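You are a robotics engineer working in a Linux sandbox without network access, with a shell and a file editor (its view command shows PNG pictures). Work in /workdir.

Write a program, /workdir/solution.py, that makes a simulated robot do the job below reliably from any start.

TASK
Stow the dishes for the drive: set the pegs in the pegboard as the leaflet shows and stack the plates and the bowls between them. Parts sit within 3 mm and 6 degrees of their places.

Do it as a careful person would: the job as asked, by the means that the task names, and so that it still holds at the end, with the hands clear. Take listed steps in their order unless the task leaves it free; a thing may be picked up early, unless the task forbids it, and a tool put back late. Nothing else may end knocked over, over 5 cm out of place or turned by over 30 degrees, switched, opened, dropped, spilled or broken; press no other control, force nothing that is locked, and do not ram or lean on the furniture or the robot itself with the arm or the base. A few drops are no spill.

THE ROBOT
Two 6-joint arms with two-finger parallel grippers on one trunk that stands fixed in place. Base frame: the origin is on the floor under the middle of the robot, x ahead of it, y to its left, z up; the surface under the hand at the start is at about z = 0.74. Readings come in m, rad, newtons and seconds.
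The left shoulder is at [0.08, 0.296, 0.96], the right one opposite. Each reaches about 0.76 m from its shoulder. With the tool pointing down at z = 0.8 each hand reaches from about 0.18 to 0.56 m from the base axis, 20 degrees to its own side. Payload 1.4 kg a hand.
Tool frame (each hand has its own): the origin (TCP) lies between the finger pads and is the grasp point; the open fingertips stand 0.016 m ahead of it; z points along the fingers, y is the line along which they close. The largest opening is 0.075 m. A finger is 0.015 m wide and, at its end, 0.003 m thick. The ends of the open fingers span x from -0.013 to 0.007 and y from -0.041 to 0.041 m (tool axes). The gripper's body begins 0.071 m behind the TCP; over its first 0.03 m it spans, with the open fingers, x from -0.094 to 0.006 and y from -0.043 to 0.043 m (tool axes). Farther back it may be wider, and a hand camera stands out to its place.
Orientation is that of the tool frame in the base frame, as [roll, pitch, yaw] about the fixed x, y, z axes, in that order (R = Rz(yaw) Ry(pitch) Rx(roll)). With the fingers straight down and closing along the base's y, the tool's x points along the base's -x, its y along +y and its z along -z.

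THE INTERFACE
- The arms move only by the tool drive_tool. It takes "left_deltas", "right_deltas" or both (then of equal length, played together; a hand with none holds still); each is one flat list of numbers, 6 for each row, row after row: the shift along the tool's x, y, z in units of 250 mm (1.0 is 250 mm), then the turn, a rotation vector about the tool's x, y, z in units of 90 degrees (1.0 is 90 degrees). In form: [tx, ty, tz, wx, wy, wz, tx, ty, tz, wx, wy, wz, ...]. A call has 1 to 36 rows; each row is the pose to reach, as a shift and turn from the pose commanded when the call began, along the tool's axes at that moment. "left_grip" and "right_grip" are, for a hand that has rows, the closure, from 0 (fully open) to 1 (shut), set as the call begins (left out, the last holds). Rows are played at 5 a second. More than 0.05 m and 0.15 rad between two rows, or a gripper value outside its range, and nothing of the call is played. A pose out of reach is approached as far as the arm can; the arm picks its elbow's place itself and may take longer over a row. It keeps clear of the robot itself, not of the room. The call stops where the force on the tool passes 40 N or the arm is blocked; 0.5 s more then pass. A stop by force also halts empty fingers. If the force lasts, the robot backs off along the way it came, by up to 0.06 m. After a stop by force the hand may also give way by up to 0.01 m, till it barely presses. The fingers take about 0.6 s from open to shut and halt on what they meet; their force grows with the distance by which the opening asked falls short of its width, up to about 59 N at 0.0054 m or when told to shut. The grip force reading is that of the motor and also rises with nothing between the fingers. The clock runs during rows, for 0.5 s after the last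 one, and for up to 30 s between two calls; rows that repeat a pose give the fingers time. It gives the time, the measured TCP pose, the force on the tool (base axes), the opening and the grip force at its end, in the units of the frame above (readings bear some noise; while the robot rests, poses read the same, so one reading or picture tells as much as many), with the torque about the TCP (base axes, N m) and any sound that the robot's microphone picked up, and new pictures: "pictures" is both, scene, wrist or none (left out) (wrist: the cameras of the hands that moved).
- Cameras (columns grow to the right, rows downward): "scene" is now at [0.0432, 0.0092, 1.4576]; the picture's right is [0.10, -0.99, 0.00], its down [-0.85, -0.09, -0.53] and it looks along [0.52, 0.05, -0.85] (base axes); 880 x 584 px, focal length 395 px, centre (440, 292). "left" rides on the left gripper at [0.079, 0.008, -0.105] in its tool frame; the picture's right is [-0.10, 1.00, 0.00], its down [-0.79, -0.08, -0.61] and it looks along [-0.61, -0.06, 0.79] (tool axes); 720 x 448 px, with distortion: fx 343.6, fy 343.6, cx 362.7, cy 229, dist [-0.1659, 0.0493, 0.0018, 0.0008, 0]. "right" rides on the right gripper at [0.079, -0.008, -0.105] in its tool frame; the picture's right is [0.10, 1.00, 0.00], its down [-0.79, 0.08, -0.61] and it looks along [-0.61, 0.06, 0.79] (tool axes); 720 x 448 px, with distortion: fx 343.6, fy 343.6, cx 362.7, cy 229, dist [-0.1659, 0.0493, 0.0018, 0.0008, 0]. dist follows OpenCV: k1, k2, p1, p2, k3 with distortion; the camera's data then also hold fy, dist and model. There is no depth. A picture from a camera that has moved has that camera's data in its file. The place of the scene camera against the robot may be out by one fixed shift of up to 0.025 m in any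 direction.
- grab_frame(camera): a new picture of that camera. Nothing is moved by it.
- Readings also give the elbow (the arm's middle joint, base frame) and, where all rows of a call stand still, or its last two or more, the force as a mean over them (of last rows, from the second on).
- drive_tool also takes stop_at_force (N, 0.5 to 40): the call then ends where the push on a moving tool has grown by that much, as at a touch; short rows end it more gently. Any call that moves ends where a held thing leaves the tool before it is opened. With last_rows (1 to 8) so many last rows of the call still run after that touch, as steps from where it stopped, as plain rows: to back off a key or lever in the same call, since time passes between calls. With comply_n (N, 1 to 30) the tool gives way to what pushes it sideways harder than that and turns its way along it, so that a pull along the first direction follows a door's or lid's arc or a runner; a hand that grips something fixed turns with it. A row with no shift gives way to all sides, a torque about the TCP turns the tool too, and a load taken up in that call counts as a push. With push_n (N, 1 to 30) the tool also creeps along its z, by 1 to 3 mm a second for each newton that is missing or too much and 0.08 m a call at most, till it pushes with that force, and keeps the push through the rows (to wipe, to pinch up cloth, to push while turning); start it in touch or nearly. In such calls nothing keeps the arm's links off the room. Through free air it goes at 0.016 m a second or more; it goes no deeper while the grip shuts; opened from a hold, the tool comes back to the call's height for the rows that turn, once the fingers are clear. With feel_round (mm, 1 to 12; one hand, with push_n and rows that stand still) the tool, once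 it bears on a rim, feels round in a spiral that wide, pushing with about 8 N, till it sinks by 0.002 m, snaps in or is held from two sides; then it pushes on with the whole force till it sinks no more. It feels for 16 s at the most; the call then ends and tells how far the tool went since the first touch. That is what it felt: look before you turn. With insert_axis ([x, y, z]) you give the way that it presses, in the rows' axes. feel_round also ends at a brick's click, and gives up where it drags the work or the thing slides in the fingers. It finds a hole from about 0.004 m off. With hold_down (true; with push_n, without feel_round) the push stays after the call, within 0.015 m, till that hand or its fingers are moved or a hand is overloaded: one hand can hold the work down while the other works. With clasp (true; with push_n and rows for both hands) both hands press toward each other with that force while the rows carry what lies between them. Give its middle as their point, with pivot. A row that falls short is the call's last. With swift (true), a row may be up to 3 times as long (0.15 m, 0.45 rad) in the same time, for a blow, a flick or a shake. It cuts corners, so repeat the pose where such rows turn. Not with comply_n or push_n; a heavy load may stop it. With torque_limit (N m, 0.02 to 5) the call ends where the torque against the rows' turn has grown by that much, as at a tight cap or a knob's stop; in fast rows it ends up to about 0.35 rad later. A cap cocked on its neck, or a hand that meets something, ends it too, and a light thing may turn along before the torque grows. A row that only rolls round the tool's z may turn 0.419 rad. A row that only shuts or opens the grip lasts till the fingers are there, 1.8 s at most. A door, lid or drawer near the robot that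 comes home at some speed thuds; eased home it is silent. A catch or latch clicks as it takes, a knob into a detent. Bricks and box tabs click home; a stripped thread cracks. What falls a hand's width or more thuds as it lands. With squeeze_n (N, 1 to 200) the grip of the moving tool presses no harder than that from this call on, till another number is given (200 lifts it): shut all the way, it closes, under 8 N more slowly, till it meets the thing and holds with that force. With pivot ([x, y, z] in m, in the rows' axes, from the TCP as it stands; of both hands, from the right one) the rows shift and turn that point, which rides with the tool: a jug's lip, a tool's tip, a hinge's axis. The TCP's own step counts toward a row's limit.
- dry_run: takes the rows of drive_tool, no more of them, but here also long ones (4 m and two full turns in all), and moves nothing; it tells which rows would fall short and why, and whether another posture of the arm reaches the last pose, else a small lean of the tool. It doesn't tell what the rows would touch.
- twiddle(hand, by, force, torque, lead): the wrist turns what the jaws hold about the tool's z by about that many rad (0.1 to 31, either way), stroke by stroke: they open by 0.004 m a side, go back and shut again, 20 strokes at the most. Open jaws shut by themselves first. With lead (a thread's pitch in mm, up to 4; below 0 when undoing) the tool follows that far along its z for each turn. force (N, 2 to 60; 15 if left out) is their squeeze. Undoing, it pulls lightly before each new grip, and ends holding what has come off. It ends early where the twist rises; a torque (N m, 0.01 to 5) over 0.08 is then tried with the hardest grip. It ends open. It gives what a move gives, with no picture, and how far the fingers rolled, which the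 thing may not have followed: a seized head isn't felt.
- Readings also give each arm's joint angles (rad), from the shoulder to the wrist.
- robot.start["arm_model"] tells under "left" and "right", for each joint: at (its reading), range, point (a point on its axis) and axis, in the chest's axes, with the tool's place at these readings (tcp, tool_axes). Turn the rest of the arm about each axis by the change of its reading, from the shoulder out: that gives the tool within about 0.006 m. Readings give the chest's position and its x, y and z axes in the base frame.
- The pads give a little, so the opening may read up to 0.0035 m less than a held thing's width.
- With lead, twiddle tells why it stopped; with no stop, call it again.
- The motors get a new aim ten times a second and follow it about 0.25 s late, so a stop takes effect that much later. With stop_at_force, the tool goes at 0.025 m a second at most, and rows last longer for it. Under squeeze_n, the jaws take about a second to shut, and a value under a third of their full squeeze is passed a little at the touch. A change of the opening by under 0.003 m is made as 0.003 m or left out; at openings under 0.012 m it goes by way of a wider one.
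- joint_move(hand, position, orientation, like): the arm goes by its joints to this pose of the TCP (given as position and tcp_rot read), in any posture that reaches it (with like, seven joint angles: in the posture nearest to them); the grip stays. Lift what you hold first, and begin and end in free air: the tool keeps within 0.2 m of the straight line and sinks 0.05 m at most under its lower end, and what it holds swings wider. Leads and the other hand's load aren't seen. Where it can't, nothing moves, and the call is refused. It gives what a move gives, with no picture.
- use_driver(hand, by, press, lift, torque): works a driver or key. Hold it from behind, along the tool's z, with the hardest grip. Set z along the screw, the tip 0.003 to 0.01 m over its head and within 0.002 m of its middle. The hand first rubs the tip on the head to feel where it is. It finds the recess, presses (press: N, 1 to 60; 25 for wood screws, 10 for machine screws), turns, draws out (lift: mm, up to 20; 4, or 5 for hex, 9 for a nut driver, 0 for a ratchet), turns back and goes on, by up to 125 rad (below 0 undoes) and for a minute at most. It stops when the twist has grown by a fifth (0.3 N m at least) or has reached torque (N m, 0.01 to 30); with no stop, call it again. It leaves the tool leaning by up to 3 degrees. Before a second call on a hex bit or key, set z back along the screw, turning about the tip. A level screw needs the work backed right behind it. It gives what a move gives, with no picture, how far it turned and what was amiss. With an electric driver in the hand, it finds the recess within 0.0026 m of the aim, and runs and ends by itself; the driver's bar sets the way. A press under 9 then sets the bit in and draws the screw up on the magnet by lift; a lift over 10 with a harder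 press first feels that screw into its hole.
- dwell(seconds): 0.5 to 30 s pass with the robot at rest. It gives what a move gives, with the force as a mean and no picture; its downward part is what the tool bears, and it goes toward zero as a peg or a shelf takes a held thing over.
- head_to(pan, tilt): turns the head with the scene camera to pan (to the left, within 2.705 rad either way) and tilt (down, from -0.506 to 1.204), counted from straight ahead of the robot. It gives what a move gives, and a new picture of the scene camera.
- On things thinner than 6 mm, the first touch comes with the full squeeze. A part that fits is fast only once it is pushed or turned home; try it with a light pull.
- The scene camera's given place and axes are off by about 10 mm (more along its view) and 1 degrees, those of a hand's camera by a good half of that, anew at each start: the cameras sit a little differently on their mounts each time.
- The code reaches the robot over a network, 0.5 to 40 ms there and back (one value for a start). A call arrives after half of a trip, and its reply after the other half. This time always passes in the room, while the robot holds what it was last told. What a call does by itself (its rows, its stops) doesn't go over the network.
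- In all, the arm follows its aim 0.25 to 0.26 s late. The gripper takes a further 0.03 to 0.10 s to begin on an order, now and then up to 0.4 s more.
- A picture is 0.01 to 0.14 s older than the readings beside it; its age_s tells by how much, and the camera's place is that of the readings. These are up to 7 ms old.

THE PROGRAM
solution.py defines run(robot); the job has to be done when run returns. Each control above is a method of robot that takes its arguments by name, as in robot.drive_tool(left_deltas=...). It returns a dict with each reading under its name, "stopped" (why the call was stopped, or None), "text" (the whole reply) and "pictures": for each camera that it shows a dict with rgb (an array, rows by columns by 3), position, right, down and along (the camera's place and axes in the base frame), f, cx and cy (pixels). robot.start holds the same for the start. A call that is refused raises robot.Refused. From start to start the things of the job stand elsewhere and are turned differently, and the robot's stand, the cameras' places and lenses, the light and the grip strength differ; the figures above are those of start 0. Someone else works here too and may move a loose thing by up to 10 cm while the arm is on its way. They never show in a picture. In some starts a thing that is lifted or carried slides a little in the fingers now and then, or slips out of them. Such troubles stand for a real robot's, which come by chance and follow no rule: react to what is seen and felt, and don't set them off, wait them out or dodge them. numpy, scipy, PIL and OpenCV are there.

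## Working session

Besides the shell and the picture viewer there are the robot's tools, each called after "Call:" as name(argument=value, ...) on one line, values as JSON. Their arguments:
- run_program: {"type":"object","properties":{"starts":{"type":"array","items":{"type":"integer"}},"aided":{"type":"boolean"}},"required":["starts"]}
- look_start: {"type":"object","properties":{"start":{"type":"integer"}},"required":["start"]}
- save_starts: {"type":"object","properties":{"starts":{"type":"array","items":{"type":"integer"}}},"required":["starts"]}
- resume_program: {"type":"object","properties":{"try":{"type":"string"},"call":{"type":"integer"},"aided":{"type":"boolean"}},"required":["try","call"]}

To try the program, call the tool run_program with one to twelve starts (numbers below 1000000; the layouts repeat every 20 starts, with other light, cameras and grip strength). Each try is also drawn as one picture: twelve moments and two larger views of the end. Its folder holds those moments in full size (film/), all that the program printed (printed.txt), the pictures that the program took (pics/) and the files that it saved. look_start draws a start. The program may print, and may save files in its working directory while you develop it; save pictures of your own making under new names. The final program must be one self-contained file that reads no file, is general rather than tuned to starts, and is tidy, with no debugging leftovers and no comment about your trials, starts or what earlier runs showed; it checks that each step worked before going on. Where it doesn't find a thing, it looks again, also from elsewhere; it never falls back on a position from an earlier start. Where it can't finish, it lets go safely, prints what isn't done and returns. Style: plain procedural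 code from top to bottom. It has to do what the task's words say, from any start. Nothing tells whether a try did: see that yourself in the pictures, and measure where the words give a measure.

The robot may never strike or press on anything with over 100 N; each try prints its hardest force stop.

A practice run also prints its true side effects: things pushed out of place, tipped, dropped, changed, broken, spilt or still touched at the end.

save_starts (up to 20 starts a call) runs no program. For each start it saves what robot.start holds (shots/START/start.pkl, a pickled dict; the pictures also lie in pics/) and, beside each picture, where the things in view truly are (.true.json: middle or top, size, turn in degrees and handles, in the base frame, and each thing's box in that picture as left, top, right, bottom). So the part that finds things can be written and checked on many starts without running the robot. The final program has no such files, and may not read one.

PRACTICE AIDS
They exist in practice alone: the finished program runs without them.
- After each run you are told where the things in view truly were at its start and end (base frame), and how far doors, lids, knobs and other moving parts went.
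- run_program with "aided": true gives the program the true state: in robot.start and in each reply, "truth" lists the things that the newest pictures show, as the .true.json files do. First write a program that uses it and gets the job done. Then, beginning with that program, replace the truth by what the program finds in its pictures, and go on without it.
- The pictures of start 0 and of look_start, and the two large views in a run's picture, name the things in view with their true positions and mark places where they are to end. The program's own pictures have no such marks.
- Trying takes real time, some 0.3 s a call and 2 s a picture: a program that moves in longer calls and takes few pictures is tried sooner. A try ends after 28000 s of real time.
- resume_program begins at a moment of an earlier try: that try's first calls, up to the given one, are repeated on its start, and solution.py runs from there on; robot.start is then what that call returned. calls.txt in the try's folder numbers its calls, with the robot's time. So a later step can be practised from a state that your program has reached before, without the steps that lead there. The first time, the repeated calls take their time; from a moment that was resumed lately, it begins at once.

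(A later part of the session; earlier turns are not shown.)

View /workdir/runs/031_start190/film.png

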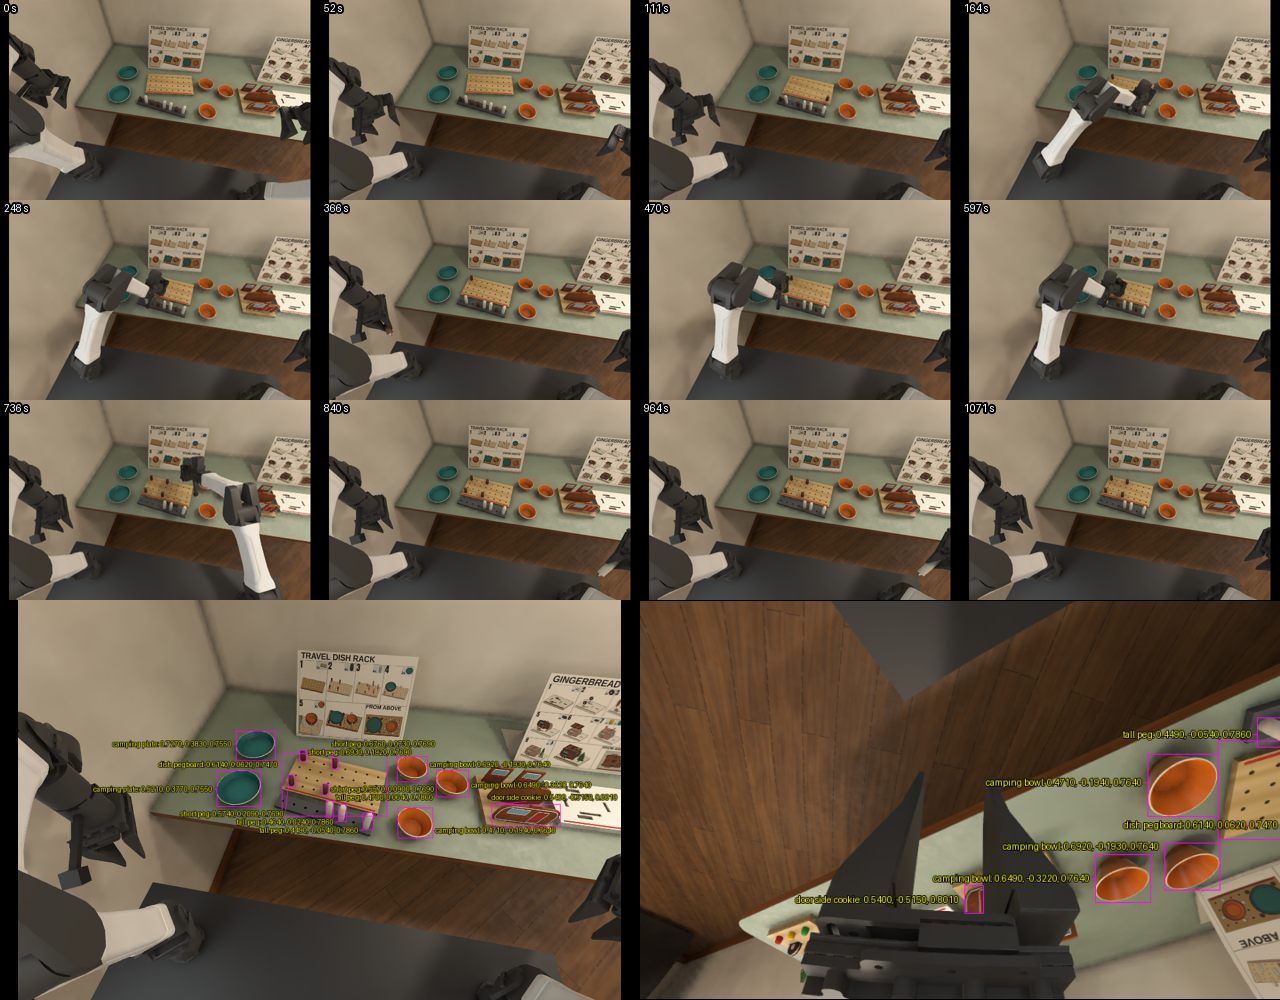

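```bash
cd /workdir && ls && wc -l src/*.py && cat tr.sh && cat mk.sh && ls runs | tail -30
```

```text
a1.py
a10.py
a11.py
a12.py
a2.py
a3.py
a4.py
a5.py
a6.py
a7.py
a8.py
a9.py
b1.py
b2.py
b3.py
b4.py
b5.py
b6.py
b7.py
body.py
body2.py
body3.py
calls.py
checks.py
checkshow.py
clear.py
cmp.py
dev.py
dishes.sh
drift.py
e1.py
ed.py
emb.py
ev.py
exp
f1.py
f2.py
fall1.py
fitshow.py
h1.py
h2.py
heldstat.py
holdtruth.py
holes.py
jumps.py
kin.py
kin2.py
kin3.py
kin4.py
lay.py
leaf.py
lenient.py
mk.sh
mkviews.py
mont.py
old
oor.py
pecks.py
pegwatch.py
pics
rel.py
rel2.py
rel3.py
rel4.py
res.py
res2.py
resm.py
runs
s1.py
shots
show.py
slides.py
slides2.py
slides3.py
slips.py
solution.py
src
start0
surveytest.py
surveytest2.py
tmp
tr.sh
tr2.py
viserr.py
visshow.py
z1.py
   66 src/00_head.py
   87 src/05_geometry.py
   96 src/10_kinematics.py
  152 src/15_motion.py
   74 src/20_cameras.py
  114 src/25_board.py
  186 src/30_shapes.py
  174 src/40_plan.py
   28 src/50_travel.py
   62 src/55_survey.py
   72 src/60_calibration.py
  243 src/70_steps.py
   64 src/75_pull.py
   77 src/80_run.py
 1495 total
#!/bin/bash
# tr.sh RUN from to
awk -v a=${2:-0} -v b=${3:-99999} '$1+0>=a && $1+0<=b' runs/$1/trace.txt | grep -v "find_board" | awk -v k="$5" '!($2=="CHECK" && k=="n")' | sed 's/, /,/g; s/  */ /g' | cut -c1-${4:-140}
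#!/bin/bash
cd /workdir; cat src/[0-8]*.py exp/trace.py "$@" exp/rec.py > solution.py; python3 -c "import ast;ast.parse(open('solution.py').read())"; python3 -m pyflakes solution.py 2>/dev/null | head
026_start6
026_start7
026_start9
027_start14
028_start9
029_start14
030_start100
030_start101
030_start102
030_start103
030_start104
030_start105
030_start106
030_start107
030_start108
030_start109
030_start110
030_start111
031_start112
031_start113
031_start114
031_start115
031_start116
031_start117
031_start118
031_start119
031_start130
031_start150
031_start170
031_start190
```

```bash
cd /workdir && cat src/00_head.py src/05_geometry.py src/10_kinematics.py src/15_motion.py src/20_cameras.py
```

```text
"""Stow the dishes: set the pegs as the leaflet shows, then stack the plates and bowls between them.

The grid of holes in the pegboard is the yardstick for everything. Each arm calibrates its joints and
its camera against it, and every grasp and placing is guided and checked by the hand's camera.
"""
from itertools import permutations

import cv2
import numpy as np
from scipy.optimize import least_squares

# The kit (m). The board's frame lies in the middle of its top, x away from the red stripe, y to the left.
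# A peg's frame lies in its shoulder and a dish's in the middle of its white rim, both with z upward.
TABLE_Z = 0.74
BOARD_Z = 0.754
HOLDER_Z = 0.756
PITCH = 0.04
HOLE_RADIUS = 0.004
ROWS, COLUMNS = 4, 8
STRIPE_EDGES = (-0.086, -0.08)
BOARD_HALF = np.array([0.09, 0.165])
DRAG_RADIUS = 0.15
SMALL_SHIFT = 0.047
PEG_RADIUS = 0.01
PIN_LENGTH = 0.011
PEG_LENGTH = {"short": 0.042, "tall": 0.072}
DISH = {
    "plate": {"radius": 0.0714, "height": 0.0298, "nesting": 0.0092, "weight": 1.0, "count": 2, "pegs": "short"},
    "bowl": {"radius": 0.0501, "height": 0.0478, "nesting": 0.01, "weight": 0.5, "count": 3, "pegs": "tall"},
}
WALL_SLOPE = 0.44
ON_SIDE = np.pi / 2 - WALL_SLOPE
TOLERANCE = (0.003, np.radians(6))
TRIES = 12

# The leaflet: places as (row from the stripe, column from the right end).
PEG_NODES = {"short": [(3, 7), (3, 4), (0, 7), (0, 4)], "tall": [(3, 2), (2, 0), (1, 3), (0, 1)]}
STACK_NODE = {"plate": (1.5, 5.5), "bowl": (1.5, 1.5)}

# The arms.
JOINTS = [0, 1, 3, 4, 5, 6]
CREEPING = [1, 3, 4]
FRICTION = np.array([0.004, 0.0, 0.011, 0.011, 0.012, 0.013])
LOAD_FRICTION = np.array([0.0, 0.063, 0.02, 0.077, 0.2, 0.0])
DROOP = np.array([0.0, -0.01, -0.013, -0.03, -0.1, 0.0])
CREEP_STRIDE = np.array([0.008, 0.008, 0.008, 0.02, 0.02, 0.02])
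STIFFNESS = np.array([80.0, 80.0, 80.0, 10.0, 10.0, 10.0])
HAND_CENTRE = np.array([-0.04, 0.0, -0.12])
HAND_CAMERA = np.array([0.087, 0.0, -0.117])
# The arm's foot and the plate that it stands on, as cylinders (x, y, radius, top) from the arm's base.
TRUNK = np.array([[0.0, 0.0, 0.05, 0.007], [-10.0, 0.0, 10.09, -0.116]])
EASY_REACH, UTMOST_REACH = 0.655, 0.685
FULL_OPENING = 0.075
FINGERTIP = np.array([0.0052, 0.002, 0.016])

UP = np.array([0.0, 0.0, 1.0])
OTHER, DARK, WHITE, TABLE, WOOD, BROWN, ORANGE, TEAL = range(8)
COLOUR = {"short": BROWN, "tall": WHITE, "plate": TEAL, "bowl": ORANGE}
NAME = {"short": "short peg", "tall": "tall peg", "plate": "plate", "bowl": "bowl"}
WOOD_RGB = np.array([170.0, 136.0, 89.0])


class Trouble(Exception):
    """A step did not work out."""


# ---------------------------------------------------------------- geometry

def turn(vector):
    return cv2.Rodrigues(np.array(vector, float))[0]


def turn_vector(matrix):
    axis = np.array([matrix[2, 1] - matrix[1, 2], matrix[0, 2] - matrix[2, 0], matrix[1, 0] - matrix[0, 1]]) / 2
    size = np.linalg.norm(axis)
    return axis * np.arctan2(size, (np.trace(matrix) - 1) / 2) / max(size, 1e-12)


def frame(position=(0, 0, 0), rotation=np.eye(3)):
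    pose = np.eye(4)
    pose[:3, :3] = rotation
    pose[:3, 3] = position
    return pose


def nudge(six):
    """The pose made of a shift and a rotation vector."""
    return frame(six[:3], turn(six[3:]))


def invert(pose):
    return frame(-pose[:3, :3].T @ pose[:3, 3], pose[:3, :3].T)


def apply(pose, points):
    return np.asarray(points, float) @ pose[:3, :3].T + pose[:3, 3]


def shifted(pose, shift):
    return frame(pose[:3, 3] + shift, pose[:3, :3])


def unit(vector):
    return vector / np.maximum(np.linalg.norm(vector, axis=-1, keepdims=True), 1e-12)


def tidy_rotation(matrix):
    left, _, right = np.linalg.svd(matrix)
    return left @ right


def heading(pose):
    return np.arctan2(pose[1, 0], pose[0, 0])


def spin(angle):
    return frame(rotation=turn(angle * UP))


def upright(pose, axis=UP):
    """The pose turned the shortest way until its z lies along the axis."""
    hinge = np.cross(pose[:3, 2], axis)
    return frame(pose[:3, 3], turn(unit(hinge) * np.arctan2(np.linalg.norm(hinge), pose[:3, 2] @ axis)) @ pose[:3, :3])


def aligned(pose, other):
    """The pose moved to where another is, and turned the shortest way until their z axes agree."""
    return frame(other[:3, 3], upright(pose, other[:3, 2])[:3, :3])


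def lean(pose):
    return np.arccos(np.clip(pose[2, 2], -1, 1))


def apart(pose, other):
    return np.linalg.norm(pose[:2, 3] - other[:2, 3])


def circle(radius, height=0.0, count=36):
    angles = np.arange(count) * 2 * np.pi / count
    return np.c_[radius * np.cos(angles), radius * np.sin(angles), np.full(count, height)]


def hand_pose(position, yaw, tilt, roll=0.0):
    """Fingers down, swung by tilt toward the direction yaw and by roll toward its left."""
    return frame(position, turn(yaw * UP) @ turn([roll, 0, 0]) @ turn([0, -tilt, 0]) @ np.diag([-1.0, 1.0, -1.0]))


def between(start, end, share):
    rotation = start[:3, :3] @ turn(share * turn_vector(start[:3, :3].T @ end[:3, :3]))
    return frame(start[:3, 3] + share * (end[:3, 3] - start[:3, 3]), rotation)


# ---------------------------------------------------------------- kinematics

def make_arm(robot, name):
    model = robot.start["arm_model"][name]
    chest = np.array(robot.start["chest position"])
    arm = {
        "robot": robot, "name": name, "side": 1 if name == "left" else -1,
        "zero": np.array(model["at"])[JOINTS], "range": np.array(model["range"])[JOINTS],
        "points": np.array(model["point"])[JOINTS] + chest, "axes": unit(np.array(model["axis"])[JOINTS]),
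        "tool": frame(model["tcp"] + chest, tidy_rotation(np.array(model["tool_axes"]).T)),
        "trim": np.zeros((2, 6)), "errors": np.zeros(18), "sightings": [], "tips": None,
        "gains": np.ones(3), "held": None, "parked": False, "failed": [],
    }
    arm["range"] += [0.04, -0.04]
    arm["range"][2, 0] = 0.45
    read_arm(arm, robot.start)
    arm["aim"] = arm["q"]
    arm["mount"] = invert(forward(arm, arm["q"])[0]) @ camera_pose(robot.start["pictures"][name])
    return arm


def forward(arm, q):
    """Tool pose and Jacobian at the joint angles q."""
    chain, points, axes = np.eye(4), [], []
    for point, axis, angle in zip(arm["points"], arm["axes"], q - arm["zero"]):
        points.append(apply(chain, point))
        axes.append(chain[:3, :3] @ axis)
        rotation = turn(axis * angle)
        chain = chain @ frame(point - rotation @ point, rotation)
    pose, axes = chain @ arm["tool"], np.array(axes)
    return pose, np.vstack([np.cross(axes, pose[:3, 3] - np.array(points)).T, axes.T])


def weight_torques(pose, jacobian, point):
    """The torques on the joints of a weight of one newton at a point of the tool."""
    return -jacobian[2] - np.cross(jacobian[3:].T, pose[:3, :3] @ point)[:, 2]


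def true_forward(arm, q, errors=None):
    """As forward, with the calibrated errors: joint offsets, sag under gravity and the place of the stand."""
    errors = arm["errors"] if errors is None else errors
    load = weight_torques(*forward(arm, q), HAND_CENTRE)
    sag = np.array([0.0, errors[12], 0.02 + errors[13], 0.1 + errors[14], 0.1 + errors[14], 0.0])
    pose, jacobian = forward(arm, q + errors[:6] + sag * load)
    return shifted(pose, errors[15:18]), jacobian


def pose_error(goal, pose):
    return np.r_[goal[:3, 3] - pose[:3, 3], turn_vector(goal[:3, :3] @ pose[:3, :3].T)]


def inverse(arm, goal, q, model=true_forward):
    """Joint angles for a pose, starting from q, and how far they miss it."""
    scale = np.array([1, 1, 1, 0.2, 0.2, 0.2])
    for _ in range(25):
        pose, jacobian = model(arm, q)
        miss, jacobian = scale * pose_error(goal, pose), scale[:, None] * jacobian
        if np.linalg.norm(miss) < 5e-5:
            break
        step = np.linalg.solve(jacobian.T @ jacobian + 2e-5 * np.eye(6), jacobian.T @ miss)
        q = np.clip(q + step / max(1.0, np.abs(step).max() / 0.5), *arm["range"].T)
    return q, np.linalg.norm(miss)


def read_arm(arm, reply):
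    name = arm["name"]
    roll, pitch, yaw = reply[name + "_tcp_rot"]
    pose = frame(reply[name + "_position"], turn(yaw * UP) @ turn([0, pitch, 0]) @ turn([roll, 0, 0]))
    q = np.array(reply[name + "_joint angles"])[JOINTS]
    reached, jacobian = forward(arm, q)
    scale = np.array([5, 5, 5, 1, 1, 1.0])
    jacobian = scale[:, None] * jacobian
    arm["q"] = q + np.linalg.solve(jacobian.T @ jacobian + np.eye(6), jacobian.T @ (scale * pose_error(pose, reached)))
    arm["opening"] = reply[name + "_gripper_width"]


def tool_pose(arm):
    return true_forward(arm, arm["q"])[0]


def arm_base(arm):
    """The point on the arm's upright first axis at the shoulder's height."""
    return np.r_[arm["points"][0, :2], arm["points"][1, 2]] + arm["errors"][15:18]


def azimuth(arm, pose):
    x, y = pose[:2, 3] - arm_base(arm)[:2]
    return np.arctan2(y, x)


def point_jacobian(arm, point, q=None):
    """Where a point of the tool is, and how it moves with each joint."""
    pose, jacobian = true_forward(arm, arm["q"] if q is None else q)
    return apply(pose, point), jacobian[:3] + np.cross(jacobian[3:].T, pose[:3, :3] @ point).T


# ---------------------------------------------------------------- motion

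def leads(arm, q):
    """How far each joint's aim must lie from it to overcome friction and load: backward (row 0) and forward (row 1)."""
    pose, jacobian = forward(arm, q)
    load = weight_torques(pose, jacobian, HAND_CENTRE)
    middle = DROOP * load
    if arm["held"] and arm["held"]["kind"] in DISH:
        weight = DISH[arm["held"]["kind"]]["weight"]
        middle -= weight * weight_torques(pose, jacobian, arm["held"]["hold"][:3, 3]) / STIFFNESS
    return middle + np.outer([-1, 1], FRICTION + LOAD_FRICTION * np.abs(load))


def dead_band(arm, q):
    """The middle and the half width of the leads at which each joint stays put, as lately felt."""
    back, forth = leads(arm, q) + arm["trim"]
    return (forth + back) / 2, (forth - back) / 2


def feel_leads(arm, slid):
    """Joints that just slid to a stop trail their aims by exactly their leads."""
    usual = leads(arm, arm["q"])
    limit = 0.3 * (usual[1] - usual[0])
    felt = np.clip(arm["aim"] - arm["q"] - usual, -limit, limit)
    arm["trim"] = np.where(np.outer([-1, 1], slid) > 0.004, felt, arm["trim"])


def play(arm, aims, rest=2, opening=None):
    """Send aims for the joints as rows."""
    name, origin = arm["name"], invert(forward(arm, arm["aim"])[0])
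    rows = [np.eye(4)]
    for aim in aims:
        last, pose = rows[-1], origin @ forward(arm, aim)[0]
        gap = pose_error(pose, last)
        count = int(max(np.linalg.norm(gap[:3]) / 0.048, np.linalg.norm(gap[3:]) / 0.145)) + 1
        rows += [between(last, pose, (k + 1) / count) for k in range(count)]
    rows += [rows[-1]] * rest
    grip = {} if opening is None else {name + "_grip": float(1 - opening / FULL_OPENING)}
    arm["parked"] = False
    for first in range(1, len(rows), 36):
        part = [invert(rows[first - 1]) @ row for row in rows[first:first + 36]]
        deltas = [np.r_[row[:3, 3] / 0.25, turn_vector(row[:3, :3]) / (np.pi / 2)] for row in part]
        reply = arm["robot"].drive_tool(**{name + "_deltas": np.ravel(deltas).tolist()}, **grip)
        read_arm(arm, reply)
        if reply["stopped"] or "out of reach" in reply["text"]:
            arm["aim"] = arm["q"]
            if not reply["stopped"]:
                # Only a stop resets the aim by itself, so the present pose is commanded outright.
                arm["robot"].joint_move(hand=name, position=reply[name + "_position"],
                                        orientation=reply[name + "_tcp_rot"], like=reply[name + "_joint angles"])
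            raise Trouble(f"the {name} arm was held up ({reply['stopped'] or 'out of reach'})")
    arm["aim"] = aims[-1]


def drive(arm, path, rest=2, opening=None, force=None):
    """Follow joint angles, with each joint's aim led by its dead band and by what it takes to exert a force."""
    arm["trim"] = np.zeros((2, 6))
    middle, band = dead_band(arm, arm["q"])
    aims, last, way, run_up = [], arm["q"], np.clip((arm["aim"] - arm["q"] - middle) / band, -1, 1), np.zeros(6)
    for q in path:
        step, (middle, band) = q - last, dead_band(arm, q)
        moves = np.abs(step) > 0.0005
        run_up = np.where(moves & (step * run_up < 0), 0.0, run_up) + step
        way = np.where(moves, np.sign(step), way)
        aims.append(q + middle + way * band + (0 if force is None else force @ forward(arm, q)[1][:3] / STIFFNESS))
        last = q
    play(arm, aims, rest, opening)
    if force is None:
        feel_leads(arm, (run_up + arm["q"] - last) * (np.abs(run_up) > 0.015))


def swing(arm, start, end, share):
    """A pose between two others, on an arc round the arm's base."""
    angles = azimuth(arm, start), azimuth(arm, end)
    axis = frame(arm_base(arm))
    ends = [spin(-angle) @ invert(axis) @ pose for angle, pose in zip(angles, (start, end))]
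    return axis @ spin(angles[0] + share * (angles[1] - angles[0])) @ between(*ends, share)


def move(arm, *legs, **options):
    """Go through legs of (pose, metres per row)."""
    q, pose, path = arm["q"], tool_pose(arm), []
    for goal, stride in legs:
        gap = pose_error(goal, pose)
        count = int(max(np.linalg.norm(gap[:3]) / stride, np.linalg.norm(gap[3:]) / (3.5 * stride))) + 1
        for k in range(count):
            q, miss = inverse(arm, swing(arm, pose, goal, (k + 1) / count), q)
            path.append(q)
        pose = goal
    if miss > 0.02:
        raise Trouble(f"a pose is out of the {arm['name']} arm's reach")
    drive(arm, path, **options)


def easy_aim(arm):
    """An aim near the present one at which no joint moves or presses."""
    middle, band = dead_band(arm, arm["q"])
    limit = band * [0.2, 0.6, 0.2, 0.3, 0.3, 0.3]
    return np.clip(arm["aim"], arm["q"] + middle - limit, arm["q"] + middle + limit)


def creep(arm, step, slack, tries=4, touching=False):
    """Turn the joints by a small step, urging each on till it is within its slack of it."""
    goal = arm["q"] + step
    for attempt in range(tries):
        q, way, (middle, band) = arm["q"], np.sign(goal - arm["q"]), dead_band(arm, arm["q"])
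        moves = (np.abs(goal - q) > slack) & (step != 0)
        if not moves.any():
            return
        urge = np.maximum((arm["aim"] - q - middle) * way + 0.1 * band * (attempt > 0), 0.9 * band)
        aim = np.where(moves, q + middle + way * urge, easy_aim(arm))
        count = int(np.max(np.abs(goal - q) * moves / CREEP_STRIDE)) + 1
        play(arm, [aim + moves * (goal - q) * (k + 1) / count for k in range(count)])
        if not touching:
            feel_leads(arm, arm["q"] - q)


def settle(arm, point, target, within, hold_height=False, **options):
    """Creep with the shoulder and the wrist until a point of the tool is at the target.

    With hold_height the shoulder waits, so that a later turn of it alone takes the point there.
    """
    place, jacobian = point_jacobian(arm, point)
    step = np.zeros(6)
    step[CREEPING] = np.clip(np.linalg.solve(jacobian[:, CREEPING], target - place), -0.1, 0.1)
    step[1] *= not hold_height
    creep(arm, step, within * np.array([1, 2, 1, 1, 1, 1]) / np.linalg.norm(jacobian + 1e-9, axis=0), **options)


def lower(arm, point, height, **options):
    """Bring a point of the tool to a height, or lightly onto what is in its way, and return where it got to.

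    The shoulder alone turns, which keeps the point on a known arc whatever the friction does.
    """
    place, jacobian = point_jacobian(arm, point)
    creep(arm, np.eye(6)[1] * (height - place[2]) / jacobian[2, 1], 0.0025 / abs(jacobian[2, 1]), **options)
    return point_jacobian(arm, point)[0][2]


def press(arm, point, force):
    """Lead the aims so that a point of the tool pushes with a force."""
    torque, (middle, band) = point_jacobian(arm, point)[1].T @ force, dead_band(arm, arm["q"])
    play(arm, [arm["q"] + middle + torque / STIFFNESS + band * np.sign(torque) * [0, 1, 1, 0, 0, 0]])


def set_fingers(arm, opening):
    """Ease the joints, then open or shut the fingers."""
    play(arm, [easy_aim(arm)], rest=1)
    arm["held"] = None
    play(arm, [easy_aim(arm)], rest=3, opening=opening)


# ---------------------------------------------------------------- cameras

def camera_pose(picture):
    return frame(picture["position"], tidy_rotation(np.c_[picture["right"], picture["down"], picture["along"]]))


def make_view(picture, pose, gains, grip=None):
    lens = np.array([[picture["f"], 0, picture["cx"]], [0, picture.get("fy", picture["f"]), picture["cy"]], [0, 0, 1]])
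    rgb = cv2.GaussianBlur((picture["rgb"] * gains).astype(np.float32), (0, 0), 0.6)
    bend = np.array(picture.get("dist", np.zeros(5)), float)
    return {"rgb": rgb, "classes": classify(rgb), "lens": lens, "bend": bend, "pose": pose, "grip": grip}


def hand_view(arm):
    picture = arm["robot"].grab_frame(camera=arm["name"])["pictures"][arm["name"]]
    tool = tool_pose(arm)
    return make_view(picture, tool @ nudge(arm["errors"][6:12]) @ arm["mount"], arm["gains"], tool if arm["held"] else None)


def project(view, points):
    """Pixels of points; those behind the camera land far outside the picture."""
    local = apply(invert(view["pose"]), points)
    flat = local[..., :2] / np.maximum(local[..., 2:], 1e-3)
    x, y = np.moveaxis(np.clip(flat, -5, 5), -1, 0)
    k1, k2, p1, p2, k3 = view["bend"]
    r2 = x * x + y * y
    gain = 1 + r2 * (k1 + r2 * (k2 + r2 * k3))
    u = x * gain + 2 * p1 * x * y + p2 * (r2 + 2 * x * x)
    v = y * gain + 2 * p2 * x * y + p1 * (r2 + 2 * y * y)
    return np.stack([u, v], -1) * np.diag(view["lens"])[:2] + view["lens"][:2, 2]


def rays(view, pixels):
    pixels = np.asarray(pixels, float).reshape(-1, 1, 2)
    flat = cv2.undistortPointsIter(pixels, view["lens"], view["bend"], None, None, (cv2.TERM_CRITERIA_COUNT, 20, 0))
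    return np.c_[flat[:, 0], np.ones(len(flat))] @ view["pose"][:3, :3].T


def on_plane(view, pixels, plane):
    """Where the pixels' rays meet the x-y plane of a frame, in that frame."""
    eye, directions = apply(invert(plane), view["pose"][:3, 3]), rays(view, pixels) @ plane[:3, :3]
    return eye + directions * eye[2] / np.maximum(-directions[:, 2:], 1e-3)


def in_picture(view, pixels, margin=3):
    height, width = view["rgb"].shape[:2]
    return np.all((pixels >= margin) & (pixels <= [width - 1 - margin, height - 1 - margin]), axis=-1)


def sample(image, pixels):
    """Interpolated values of an image at an array of pixels."""
    grid = np.asarray(pixels, np.float32).reshape(-1, pixels.shape[-2], 2)
    values = cv2.remap(image, grid[..., 0], grid[..., 1], cv2.INTER_LINEAR, borderMode=cv2.BORDER_REPLICATE)
    return values.reshape(pixels.shape[:-1] + image.shape[2:])


def classify(rgb):
    """The colour class of white-balanced pixels."""
    red, green, blue = np.moveaxis(rgb + 1, -1, 0)
    warm, yellow = np.log(red / green), np.log(green / blue)
    lush = yellow - 1.6 * warm
    tests = [(warm < -0.25) & (green > 22), (warm > 0.55) & (red > 85), (warm > 0.22) & (lush < -0.1) & (red < 125),
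             (warm > 0.13) & (yellow > 0.28) & (red > 70), (lush > 0.11) & (green > 40), red < 88, warm < 0.2]
    return np.select(tests, [TEAL, ORANGE, BROWN, WOOD, TABLE, DARK, WHITE], OTHER).astype(np.uint8)


def classes_at(view, points):
    """The colour classes in which points show; OTHER outside the picture."""
    pixels = project(view, points)
    inside = in_picture(view, pixels)
    columns, rows = np.moveaxis(np.round(pixels * inside[..., None]).astype(int), -1, 0)
    return np.where(inside, view["classes"][rows, columns], OTHER)
```

```bash
cd /workdir && cat src/25_board.py src/30_shapes.py
```

```text
# ---------------------------------------------------------------- the board

def hole_places(nodes):
    nodes = np.asarray(nodes, float)
    return np.concatenate([(nodes - [(ROWS - 1) / 2, (COLUMNS - 1) / 2]) * PITCH, 0 * nodes[..., :1]], -1)


def nearest_nodes(points):
    exact = points[:, :2] / PITCH + [(ROWS - 1) / 2, (COLUMNS - 1) / 2]
    return np.round(exact), np.linalg.norm(exact - np.round(exact), axis=1) * PITCH


def wooden(rgb):
    """Which colours could be the board's, in light or in shade."""
    red, green, blue = np.moveaxis(rgb, -1, 0)
    return (red > np.maximum(1.35 * blue, 38)) & (np.abs(green / (red + 1) - 0.775) < 0.175)


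def find_holes(view, board):
    """Pixels of the dark spots in wood that would be as large as a hole if they lay at the board's height."""
    rgb = view["rgb"]
    span = 41 if view["pose"][2, 3] < 1.25 else 11
    ratio = rgb[..., 0] / np.maximum(cv2.morphologyEx(rgb[..., 0], cv2.MORPH_CLOSE, np.ones((span, span))), 1)
    _, labels, boxes, _ = cv2.connectedComponentsWithStats((ratio < (0.55 if span > 11 else 0.8)).astype(np.uint8))
    wood, spots = wooden(rgb), []
    for label, (x, y, width, height, area) in enumerate(boxes):
        corners = np.array([[x, y], [x + width - 1, y + height - 1]])
        if area < 3 or max(width, height) > span or not in_picture(view, corners, 3).all():
            continue
        window = np.s_[y - 3:y + height + 3, x - 3:x + width + 3]
        spot = (labels[window] == label).astype(np.uint8)
        near = cv2.dilate(spot, np.ones((3, 3))) > 0
        ring = (cv2.dilate(spot, np.ones((7, 7))) > 0) & ~near
        if wood[window][ring].mean() < 0.93:
            continue
        red = rgb[window][..., 0]
        darkness = np.clip((0.85 - red / np.median(red[ring])) / 0.4, 0, 1) * near
        moments = cv2.moments(darkness.astype(np.float32))
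        if moments["m00"] > 1.5:
            spots.append([x - 3 + moments["m10"] / moments["m00"], y - 3 + moments["m01"] / moments["m00"], moments["m00"]])
    if not spots:
        return np.zeros((0, 2))
    spots = np.array(spots)
    middle, across, along = (on_plane(view, spots[:, :2] + step, board) for step in ([0, 0], [1, 0], [0, 1]))
    size = np.sqrt(spots[:, 2] * np.abs(np.cross(across - middle, along - middle)[:, 2]) / np.pi) / HOLE_RADIUS
    return spots[(size > (0.7 if span > 11 else 0.4)) & (size < 1.35), :2]


def fit_holes(view, pixels, nodes, prior, spread):
    """The board's pose near a prior that best explains the holes, and each hole's error in pixels."""
    def misses(x):
        return project(view, apply(prior @ nudge(x * spread), hole_places(nodes))) - pixels
    x = least_squares(lambda x: np.r_[misses(x).ravel() / 0.3, x], np.zeros(6), loss="soft_l1", max_nfev=30).x
    return prior @ nudge(x * spread), np.linalg.norm(misses(x), axis=1)


def grow_lattice(view, pixels, seed, board, spread):
    """Match holes to an endless grid, outward from one of them."""
    points = on_plane(view, pixels, board)
    board = board @ frame(points[seed] - hole_places(nearest_nodes(points)[0][seed]))
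    pose, distance = board, np.linalg.norm(points - points[seed], axis=1)
    for reach, slack in ((1.6, 0.012), (3.0, 0.01), (9.0, 0.008), (9.0, 0.003)):
        nodes, off = nearest_nodes(on_plane(view, pixels, pose))
        used = (distance < reach * PITCH) & (off < slack)
        if used.sum() < 3:
            return pose, nodes[:0], np.inf
        pose, errors = fit_holes(view, pixels[used], nodes[used], board, spread)
    return pose, nodes[used], np.median(errors)


def find_board(view, board, doubt=0.003, tilt_doubt=0.008):
    """The board's pose as this view shows it and the number of holes that vouch for it, or None."""
    pixels = find_holes(view, board)
    if len(pixels) < 4:
        return None, 0
    points = on_plane(view, pixels, board)
    steps = (points[:, None] - points[None]) @ [1, 1j, 0]
    neighbours = np.abs(np.abs(steps) / PITCH - 1) < 0.2
    if neighbours.sum() >= 12:
        twist = np.angle(np.sum(steps[neighbours] ** 4)) / 4
        board = board @ nudge([0, 0, 0, 0, 0, twist * (abs(twist) > 0.05)])
    spread = np.array([doubt, doubt, 0.4 * tilt_doubt, tilt_doubt, tilt_doubt, 3 * doubt])
    seeds = np.argsort(-neighbours.sum(1), kind="stable")[:6:2]
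    pose, nodes, error = max((grow_lattice(view, pixels, seed, board, spread) for seed in seeds), key=lambda fit: len(fit[1]))
    if len(nodes) < 4 or error > 0.6:
        return None, 0
    inside = hole_places(np.mgrid[:ROWS, :COLUMNS].reshape(2, -1).T)
    beside = hole_places([(row, column) for row in range(ROWS) for column in (-1.2, COLUMNS + 0.2)]
                         + [(row, column) for row in (-1.4, ROWS + 0.2) for column in range(COLUMNS)])
    choices = []
    for shift in np.mgrid[-9:10, -9:10].reshape(2, -1).T:
        count = np.all((nodes >= shift) & (nodes < shift + [ROWS, COLUMNS]), axis=1).sum()
        if count < 0.5 * len(nodes):
            continue
        option = pose @ frame(np.r_[shift * PITCH, 0])
        astray = np.sum(classes_at(view, apply(option, inside)) == TABLE) + np.sum(classes_at(view, apply(option, beside)) == WOOD)
        choices.append((count - astray - 30 * np.linalg.norm(option[:2, 3] - board[:2, 3]), count, option))
    if not choices:
        return None, 0
    _, count, pose = max(choices, key=lambda choice: choice[0])
    return pose, count


def level(pose, height):
    return frame([pose[0, 3], pose[1, 3], height], turn(heading(pose) * UP))


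def white_balance(view, board):
    """The gains that give the board's wood its usual colour."""
    pixels = project(view, apply(board, hole_places(np.mgrid[:ROWS - 1, :COLUMNS - 1].reshape(2, -1).T + 0.5)))
    colours = sample(view["rgb"], pixels)[in_picture(view, pixels)]
    return WOOD_RGB / np.median(colours[colours[:, 0] > 0.7 * np.percentile(colours[:, 0], 80)], axis=0)


# ---------------------------------------------------------------- pegs and dishes in pictures

def peg_body(kind):
    length = PEG_LENGTH[kind]
    return np.r_[circle(PEG_RADIUS), circle(PEG_RADIUS, length - 0.007), circle(0.0086, length - 0.0031), circle(0.005, length)]


def across(view, pose, points, reach):
    """Pixels of closed lines on a body, their outward normals, and the picture's colours along them."""
    pixels = project(view, apply(pose, points))
    normals = unit((np.roll(pixels, -1, -2) - np.roll(pixels, 1, -2)) @ [[0, -1], [1, 0]])
    normals *= np.sign(np.sum(normals * (pixels - pixels.mean(-2, keepdims=True)), axis=(-2, -1), keepdims=True))
    pixels, normals, steps = pixels.reshape(-1, 2), normals.reshape(-1, 2), np.arange(-2 * reach, 2 * reach + 1) / 2
    return pixels, normals, steps, sample(view["rgb"], pixels[:, None] + steps[:, None] * normals[:, None])


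def best_steps(score, steps):
    """Where each row of scores peaks, finer than a step, and how high."""
    rows, best = np.arange(len(score)), np.clip(score.argmax(1), 1, len(steps) - 2)
    before, peak, after = (score[rows, best + k] for k in (-1, 0, 1))
    return steps[best] + np.clip(0.25 * (after - before) / np.maximum(2 * peak - before - after, 1e-6), -0.5, 0.5), peak


def trace_peg(view, pose, kind, reach):
    """Points on a peg's outline, the normals there, the edges that the picture shows for them and their weights."""
    body = peg_body(kind)
    local = apply(invert(view["pose"]) @ pose, body)
    flat = (local[:, :2] / local[:, 2:]).astype(np.float32)
    hull = cv2.convexHull(flat, returnPoints=False)[:, 0]
    hull = np.r_[hull, hull[0]]
    run = np.r_[0, np.cumsum(np.linalg.norm(np.diff(flat[hull], axis=0), axis=1))]
    points = np.transpose([np.interp(np.arange(120) * run[-1] / 120, run, axis) for axis in body[hull].T])
    pixels, normals, steps, colours = across(view, pose, points, reach + 4)
    classes = classify(cv2.blur(colours, (3, 3)))
    hidden, dim = np.zeros(len(points), bool), np.full((len(points), 1), kind == "short")
    if view["grip"] is not None:
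        # The pads cover a held peg's sides, and its head mirrors the dark fingers.
        _, aside, ahead = apply(invert(view["grip"]) @ pose, points).T
        hidden = (ahead < FINGERTIP[2] + 0.006) & (np.abs(aside) > 0.007)
        dim |= points[:, 2:] > PEG_LENGTH[kind] - 0.008
    own = ((classes == COLOUR[kind]) | dim & np.isin(classes, (DARK, BROWN))).astype(float)
    rise = colours[:, 9:-7] - colours[:, 7:-9]
    change = np.where(dim, 0.6 * rise.sum(2), np.linalg.norm(rise, axis=2))
    inside, outside = (own[:, :-16] + own[:, 3:-13]) / 2, (own[:, 13:-3] + own[:, 16:]) / 2
    steps = steps[8:-8]
    gate = cv2.blur(inside * (1 - 0.4 * outside), (7, 1)) * np.exp(-0.5 * (steps / reach) ** 2)
    rows, best = np.arange(len(gate)), (change * gate).argmax(1)
    near = np.abs(steps - steps[best, None]) <= 1.5
    light = colours ** 2
    offsets = best_steps(np.linalg.norm(light[:, 9:-7] - light[:, 7:-9], axis=2) * near, steps)[0]
    weights = np.clip(change[rows, best] / 20, 0, 1) * (gate[rows, best] > 0.3) * in_picture(view, pixels) * ~hidden
    return points, normals, pixels + offsets[:, None] * normals, weights


def trace_rim(view, pose, kind, reach):
    """As trace_peg, for the white line round a dish."""
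    points = circle(DISH[kind]["radius"], count=120)
    pixels, normals, steps, colours = across(view, pose, points, reach + 6)
    blue, own = colours.min(2), cv2.dilate((classify(colours) == COLOUR[kind]).astype(np.uint8), np.ones((1, 5)))
    ridge = cv2.blur(blue, (3, 1))[:, 12:-12] - np.maximum(blue[:, 4:-20], blue[:, 20:-4])
    steps = steps[12:-12]
    gate = np.maximum(own[:, 3:-21], 0.7 * own[:, 21:-3]) * np.exp(-0.5 * (steps / reach) ** 2)
    rows, best = np.arange(len(gate)), (ridge * gate).argmax(1)
    crest = np.clip(blue[:, 12:-12] - (blue[rows, best + 12] - 0.6 * ridge[rows, best])[:, None], 1e-6, None)
    crest *= np.abs(steps - steps[best, None]) <= 3
    offsets = crest @ steps / crest.sum(1)
    weights = np.clip((ridge * (gate > 0))[rows, best] / 30, 0, 1) * in_picture(view, pixels)
    return points, normals, pixels + offsets[:, None] * normals, weights


def trace_board(view, pose, _, reach):
    """As trace_peg, for the board's holes and for its stripe, which is taken in pieces."""
    holes = hole_places(np.mgrid[:ROWS, :COLUMNS].reshape(2, -1).T)[:, None] + circle(HOLE_RADIUS, count=12)
    piece = np.array([(x, way * y, 0) for x, way in zip(STRIPE_EDGES, (1, -1)) for y in np.linspace(-0.02, 0.02, 6)])
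    lines = np.r_[holes, [piece + [0, y, 0] for y in np.linspace(-0.12, 0.12, 7)]]
    pixels, normals, steps, colours = across(view, pose, lines, reach + 3)
    green, steps = colours[..., 1] + 3, steps[6:-6]
    contrast = np.log(green[:, 10:-2] / green[:, 2:-10]) * wooden(colours[:, 12:])
    rows, best = np.arange(len(green)), (contrast * np.exp(-0.5 * (steps / reach) ** 2)).argmax(1)
    near = np.abs(steps - steps[best, None]) <= 2
    offsets = best_steps((green[:, 7:-5] - green[:, 5:-7]) * near, steps)[0]
    weights = (np.clip(contrast[rows, best] / 0.4 - 0.5, 0, 1) * in_picture(view, pixels)).reshape(-1, 12)
    weights[len(holes):, [0, 5, 6, 11]] = 0
    weights *= weights.sum(1, keepdims=True) > 5
    return lines.reshape(-1, 3), normals, pixels + offsets[:, None] * normals, weights.ravel()


def fit_body(view, kind, start, prior, spread, reaches=(8, 4, 2, 2), pegs=()):
    """Refine a body's pose from its edges and those of pegs set in it. Returns the pose and the share that agrees."""
    trace = trace_peg if kind in PEG_LENGTH else trace_rim if kind in DISH else trace_board
    pose = start
    for reach in reaches:
        traces = [trace(view, pose, kind, reach)]
        for spot, peg in pegs:
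            points, normals, edges, weights = trace_peg({**view, "grip": None}, pose @ frame(spot), peg, reach)
            traces.append((points + spot, normals, edges, 0.3 * weights))
        points, normals, edges, weights = map(np.concatenate, zip(*traces))

        def misses(pose):
            return np.sum((project(view, apply(pose, points)) - edges) * normals, axis=1)

        for softness in (1.0, 0.5, 0.25):
            miss, off = misses(pose), pose_error(invert(prior) @ pose, np.eye(4))
            slopes = np.transpose([misses(prior @ nudge(off + 1e-5 * step)) - miss for step in np.eye(6)]) / 1e-5 * spread
            trust = weights / (1 + (miss / (softness * reach)) ** 2) ** 2
            step = np.linalg.solve(slopes.T @ (trust[:, None] * slopes) + np.eye(6), -slopes.T @ (trust * miss) - off / spread)
            pose = prior @ nudge(off + step * spread)
    return pose, np.mean((np.abs(misses(pose)) < 1) & (weights > 0.25))


def track_board(view, board, placed):
    """The board's pose where it is known to within some millimetres, from however little of it and its pegs shows."""
    spread = np.array([0.003, 0.003, 0.001, 0.004, 0.004, 0.005])
    pegs = [(spot, kind) for spot, kind in placed.items() if kind in PEG_LENGTH
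            and in_picture(view, project(view, apply(board, spot + 0.03 * UP)))]
    starts = [board] + [board @ frame(shift) for shift in circle(0.005, count=6)]
    return max((fit_body(view, "board", start, board, spread, (6, 3, 2), pegs) for start in starts), key=lambda fit: fit[1])[0]


def peg_scores(view, kind, feet, axes):
    """How well pegs with these shoulders and axes would fill patches of their colour, and no more."""
    feet, axes = np.broadcast_arrays(feet[:, None], axes[..., None, :])
    sight = unit(feet + 0.02 * axes - view["pose"][:3, 3])
    side = unit(np.cross(axes, sight))
    along = np.cross(sight, side)

    def share(marks):
        run, wide, beyond = np.array(marks).T[..., None]
        points = feet + (0.003 + run * (PEG_LENGTH[kind] - 0.011)) * axes + PEG_RADIUS * (wide * side + beyond * along)
        return np.mean(classes_at(view, points) == COLOUR[kind], axis=1)

    runs = np.linspace(0, 1, 4)
    inside = [(run, wide, 0) for run in runs for wide in (-0.6, 0, 0.6)] + 3 * [(0, 0, -0.45), (1, 0, 0.55)]
    outside = [(run, wide, 0) for run in runs for wide in (-1.45, 1.45)] + 3 * [(0, 0, -1.4), (1, 0, 1.45)]
    return share(inside) - share(outside)


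def dish_scores(view, kind, centres, rotation):
    """How well dishes with their rims round these centres would fill patches of their colour, and no more."""
    def share(*radii):
        ring = np.concatenate([circle(radius * DISH[kind]["radius"], count=16) for radius in radii]) @ rotation.T
        return np.mean(classes_at(view, centres[:, None] + ring) == COLOUR[kind], axis=1)
    return share(0.4, 0.7, 0.88) - share(1.12, 1.3)


def fit_fallen(view, kind, guess):
    """As fit_body, for a dish that may lie higher than guessed, aslant or on its side."""
    ray, spread = guess[:3, 3] - view["pose"][:3, 3], np.array([0.02, 0.02, 0.02, 0.2, 0.2, 1e-4])
    starts = [shifted(guess, ray * rise / ray[2]) @ frame(rotation=turn(tilt))
              for rise in (0, 0.02, 0.04) for tilt in (0 * UP, *circle(0.3, count=6))]
    if kind == "bowl":
        starts += [level(guess, guess[2, 3]) @ frame(rotation=turn(tilt)) for tilt in circle(ON_SIDE, count=16)]

    def merit(fit):
        """A rim looks the same when tilted toward the camera or away, but the body behind it does not."""
        pose, agreement = fit
        body = classes_at(view, apply(pose, circle(0.022, 0.005 - DISH[kind]["height"]))) == COLOUR[kind]
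        return agreement + 0.4 * body.mean() - 0.2 * min(lean(pose), 0.2 + abs(lean(pose) - ON_SIDE))

    fits = [fit_body(view, kind, start, start, spread, (10, 6, 3, 2, 1)) for start in starts]
    return max((fit for fit in fits if unit(ray) @ fit[0][:3, 2] < -0.3), key=merit, default=(guess, 0.0))


def find_things(view, kind, middle, reach):
    """Poses of the things of a kind that stand like a pose and within reach of it, the likeliest first."""
    step, rotation, close = 0.002 if kind in PEG_LENGTH else 0.004, middle[:3, :3], view["pose"][2, 3] < 1.25
    places = apply(middle, np.mgrid[-reach[0]:reach[0]:step, -reach[1]:reach[1]:step, :1].reshape(3, -1).T)
    if kind in PEG_LENGTH:
        places = places[classes_at(view, places + PEG_LENGTH[kind] / 2 * UP) == COLOUR[kind]]
        scores, width = peg_scores(view, kind, places, UP), 2 * PEG_RADIUS
    else:
        places = places[np.any(classes_at(view, places[:, None] + circle(0.025, count=4)) == COLOUR[kind], axis=1)]
        scores, width = dish_scores(view, kind, places, rotation), 1.5 * DISH[kind]["radius"]
    found, spread = [], np.array([0.01, 0.01, 0.002, 0.01, 0.01, 1e-4])
    while len(scores) and scores.max() > 0.4 and len(found) < 12:
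        distance = np.linalg.norm(places - places[scores.argmax()], axis=1)
        guess = frame(places[(distance < width / 3) & (scores > scores.max() - 0.05)].mean(0), rotation)
        pose, agreement = fit_body(view, kind, guess, guess, spread, (8, 4, 2, 2) if close else (3, 2, 1))
        if kind in DISH and agreement < 0.75:
            fallen, support = fit_fallen(view, kind, guess)
            pose, agreement = (fallen, support) if support > agreement + 0.1 else (pose, agreement)
        found.append((scores.max() + agreement, agreement, pose))
        scores[distance < width] = 0
    return [pose for _, agreement, pose in sorted(found, key=lambda find: -find[0]) if agreement > 0.35]
```

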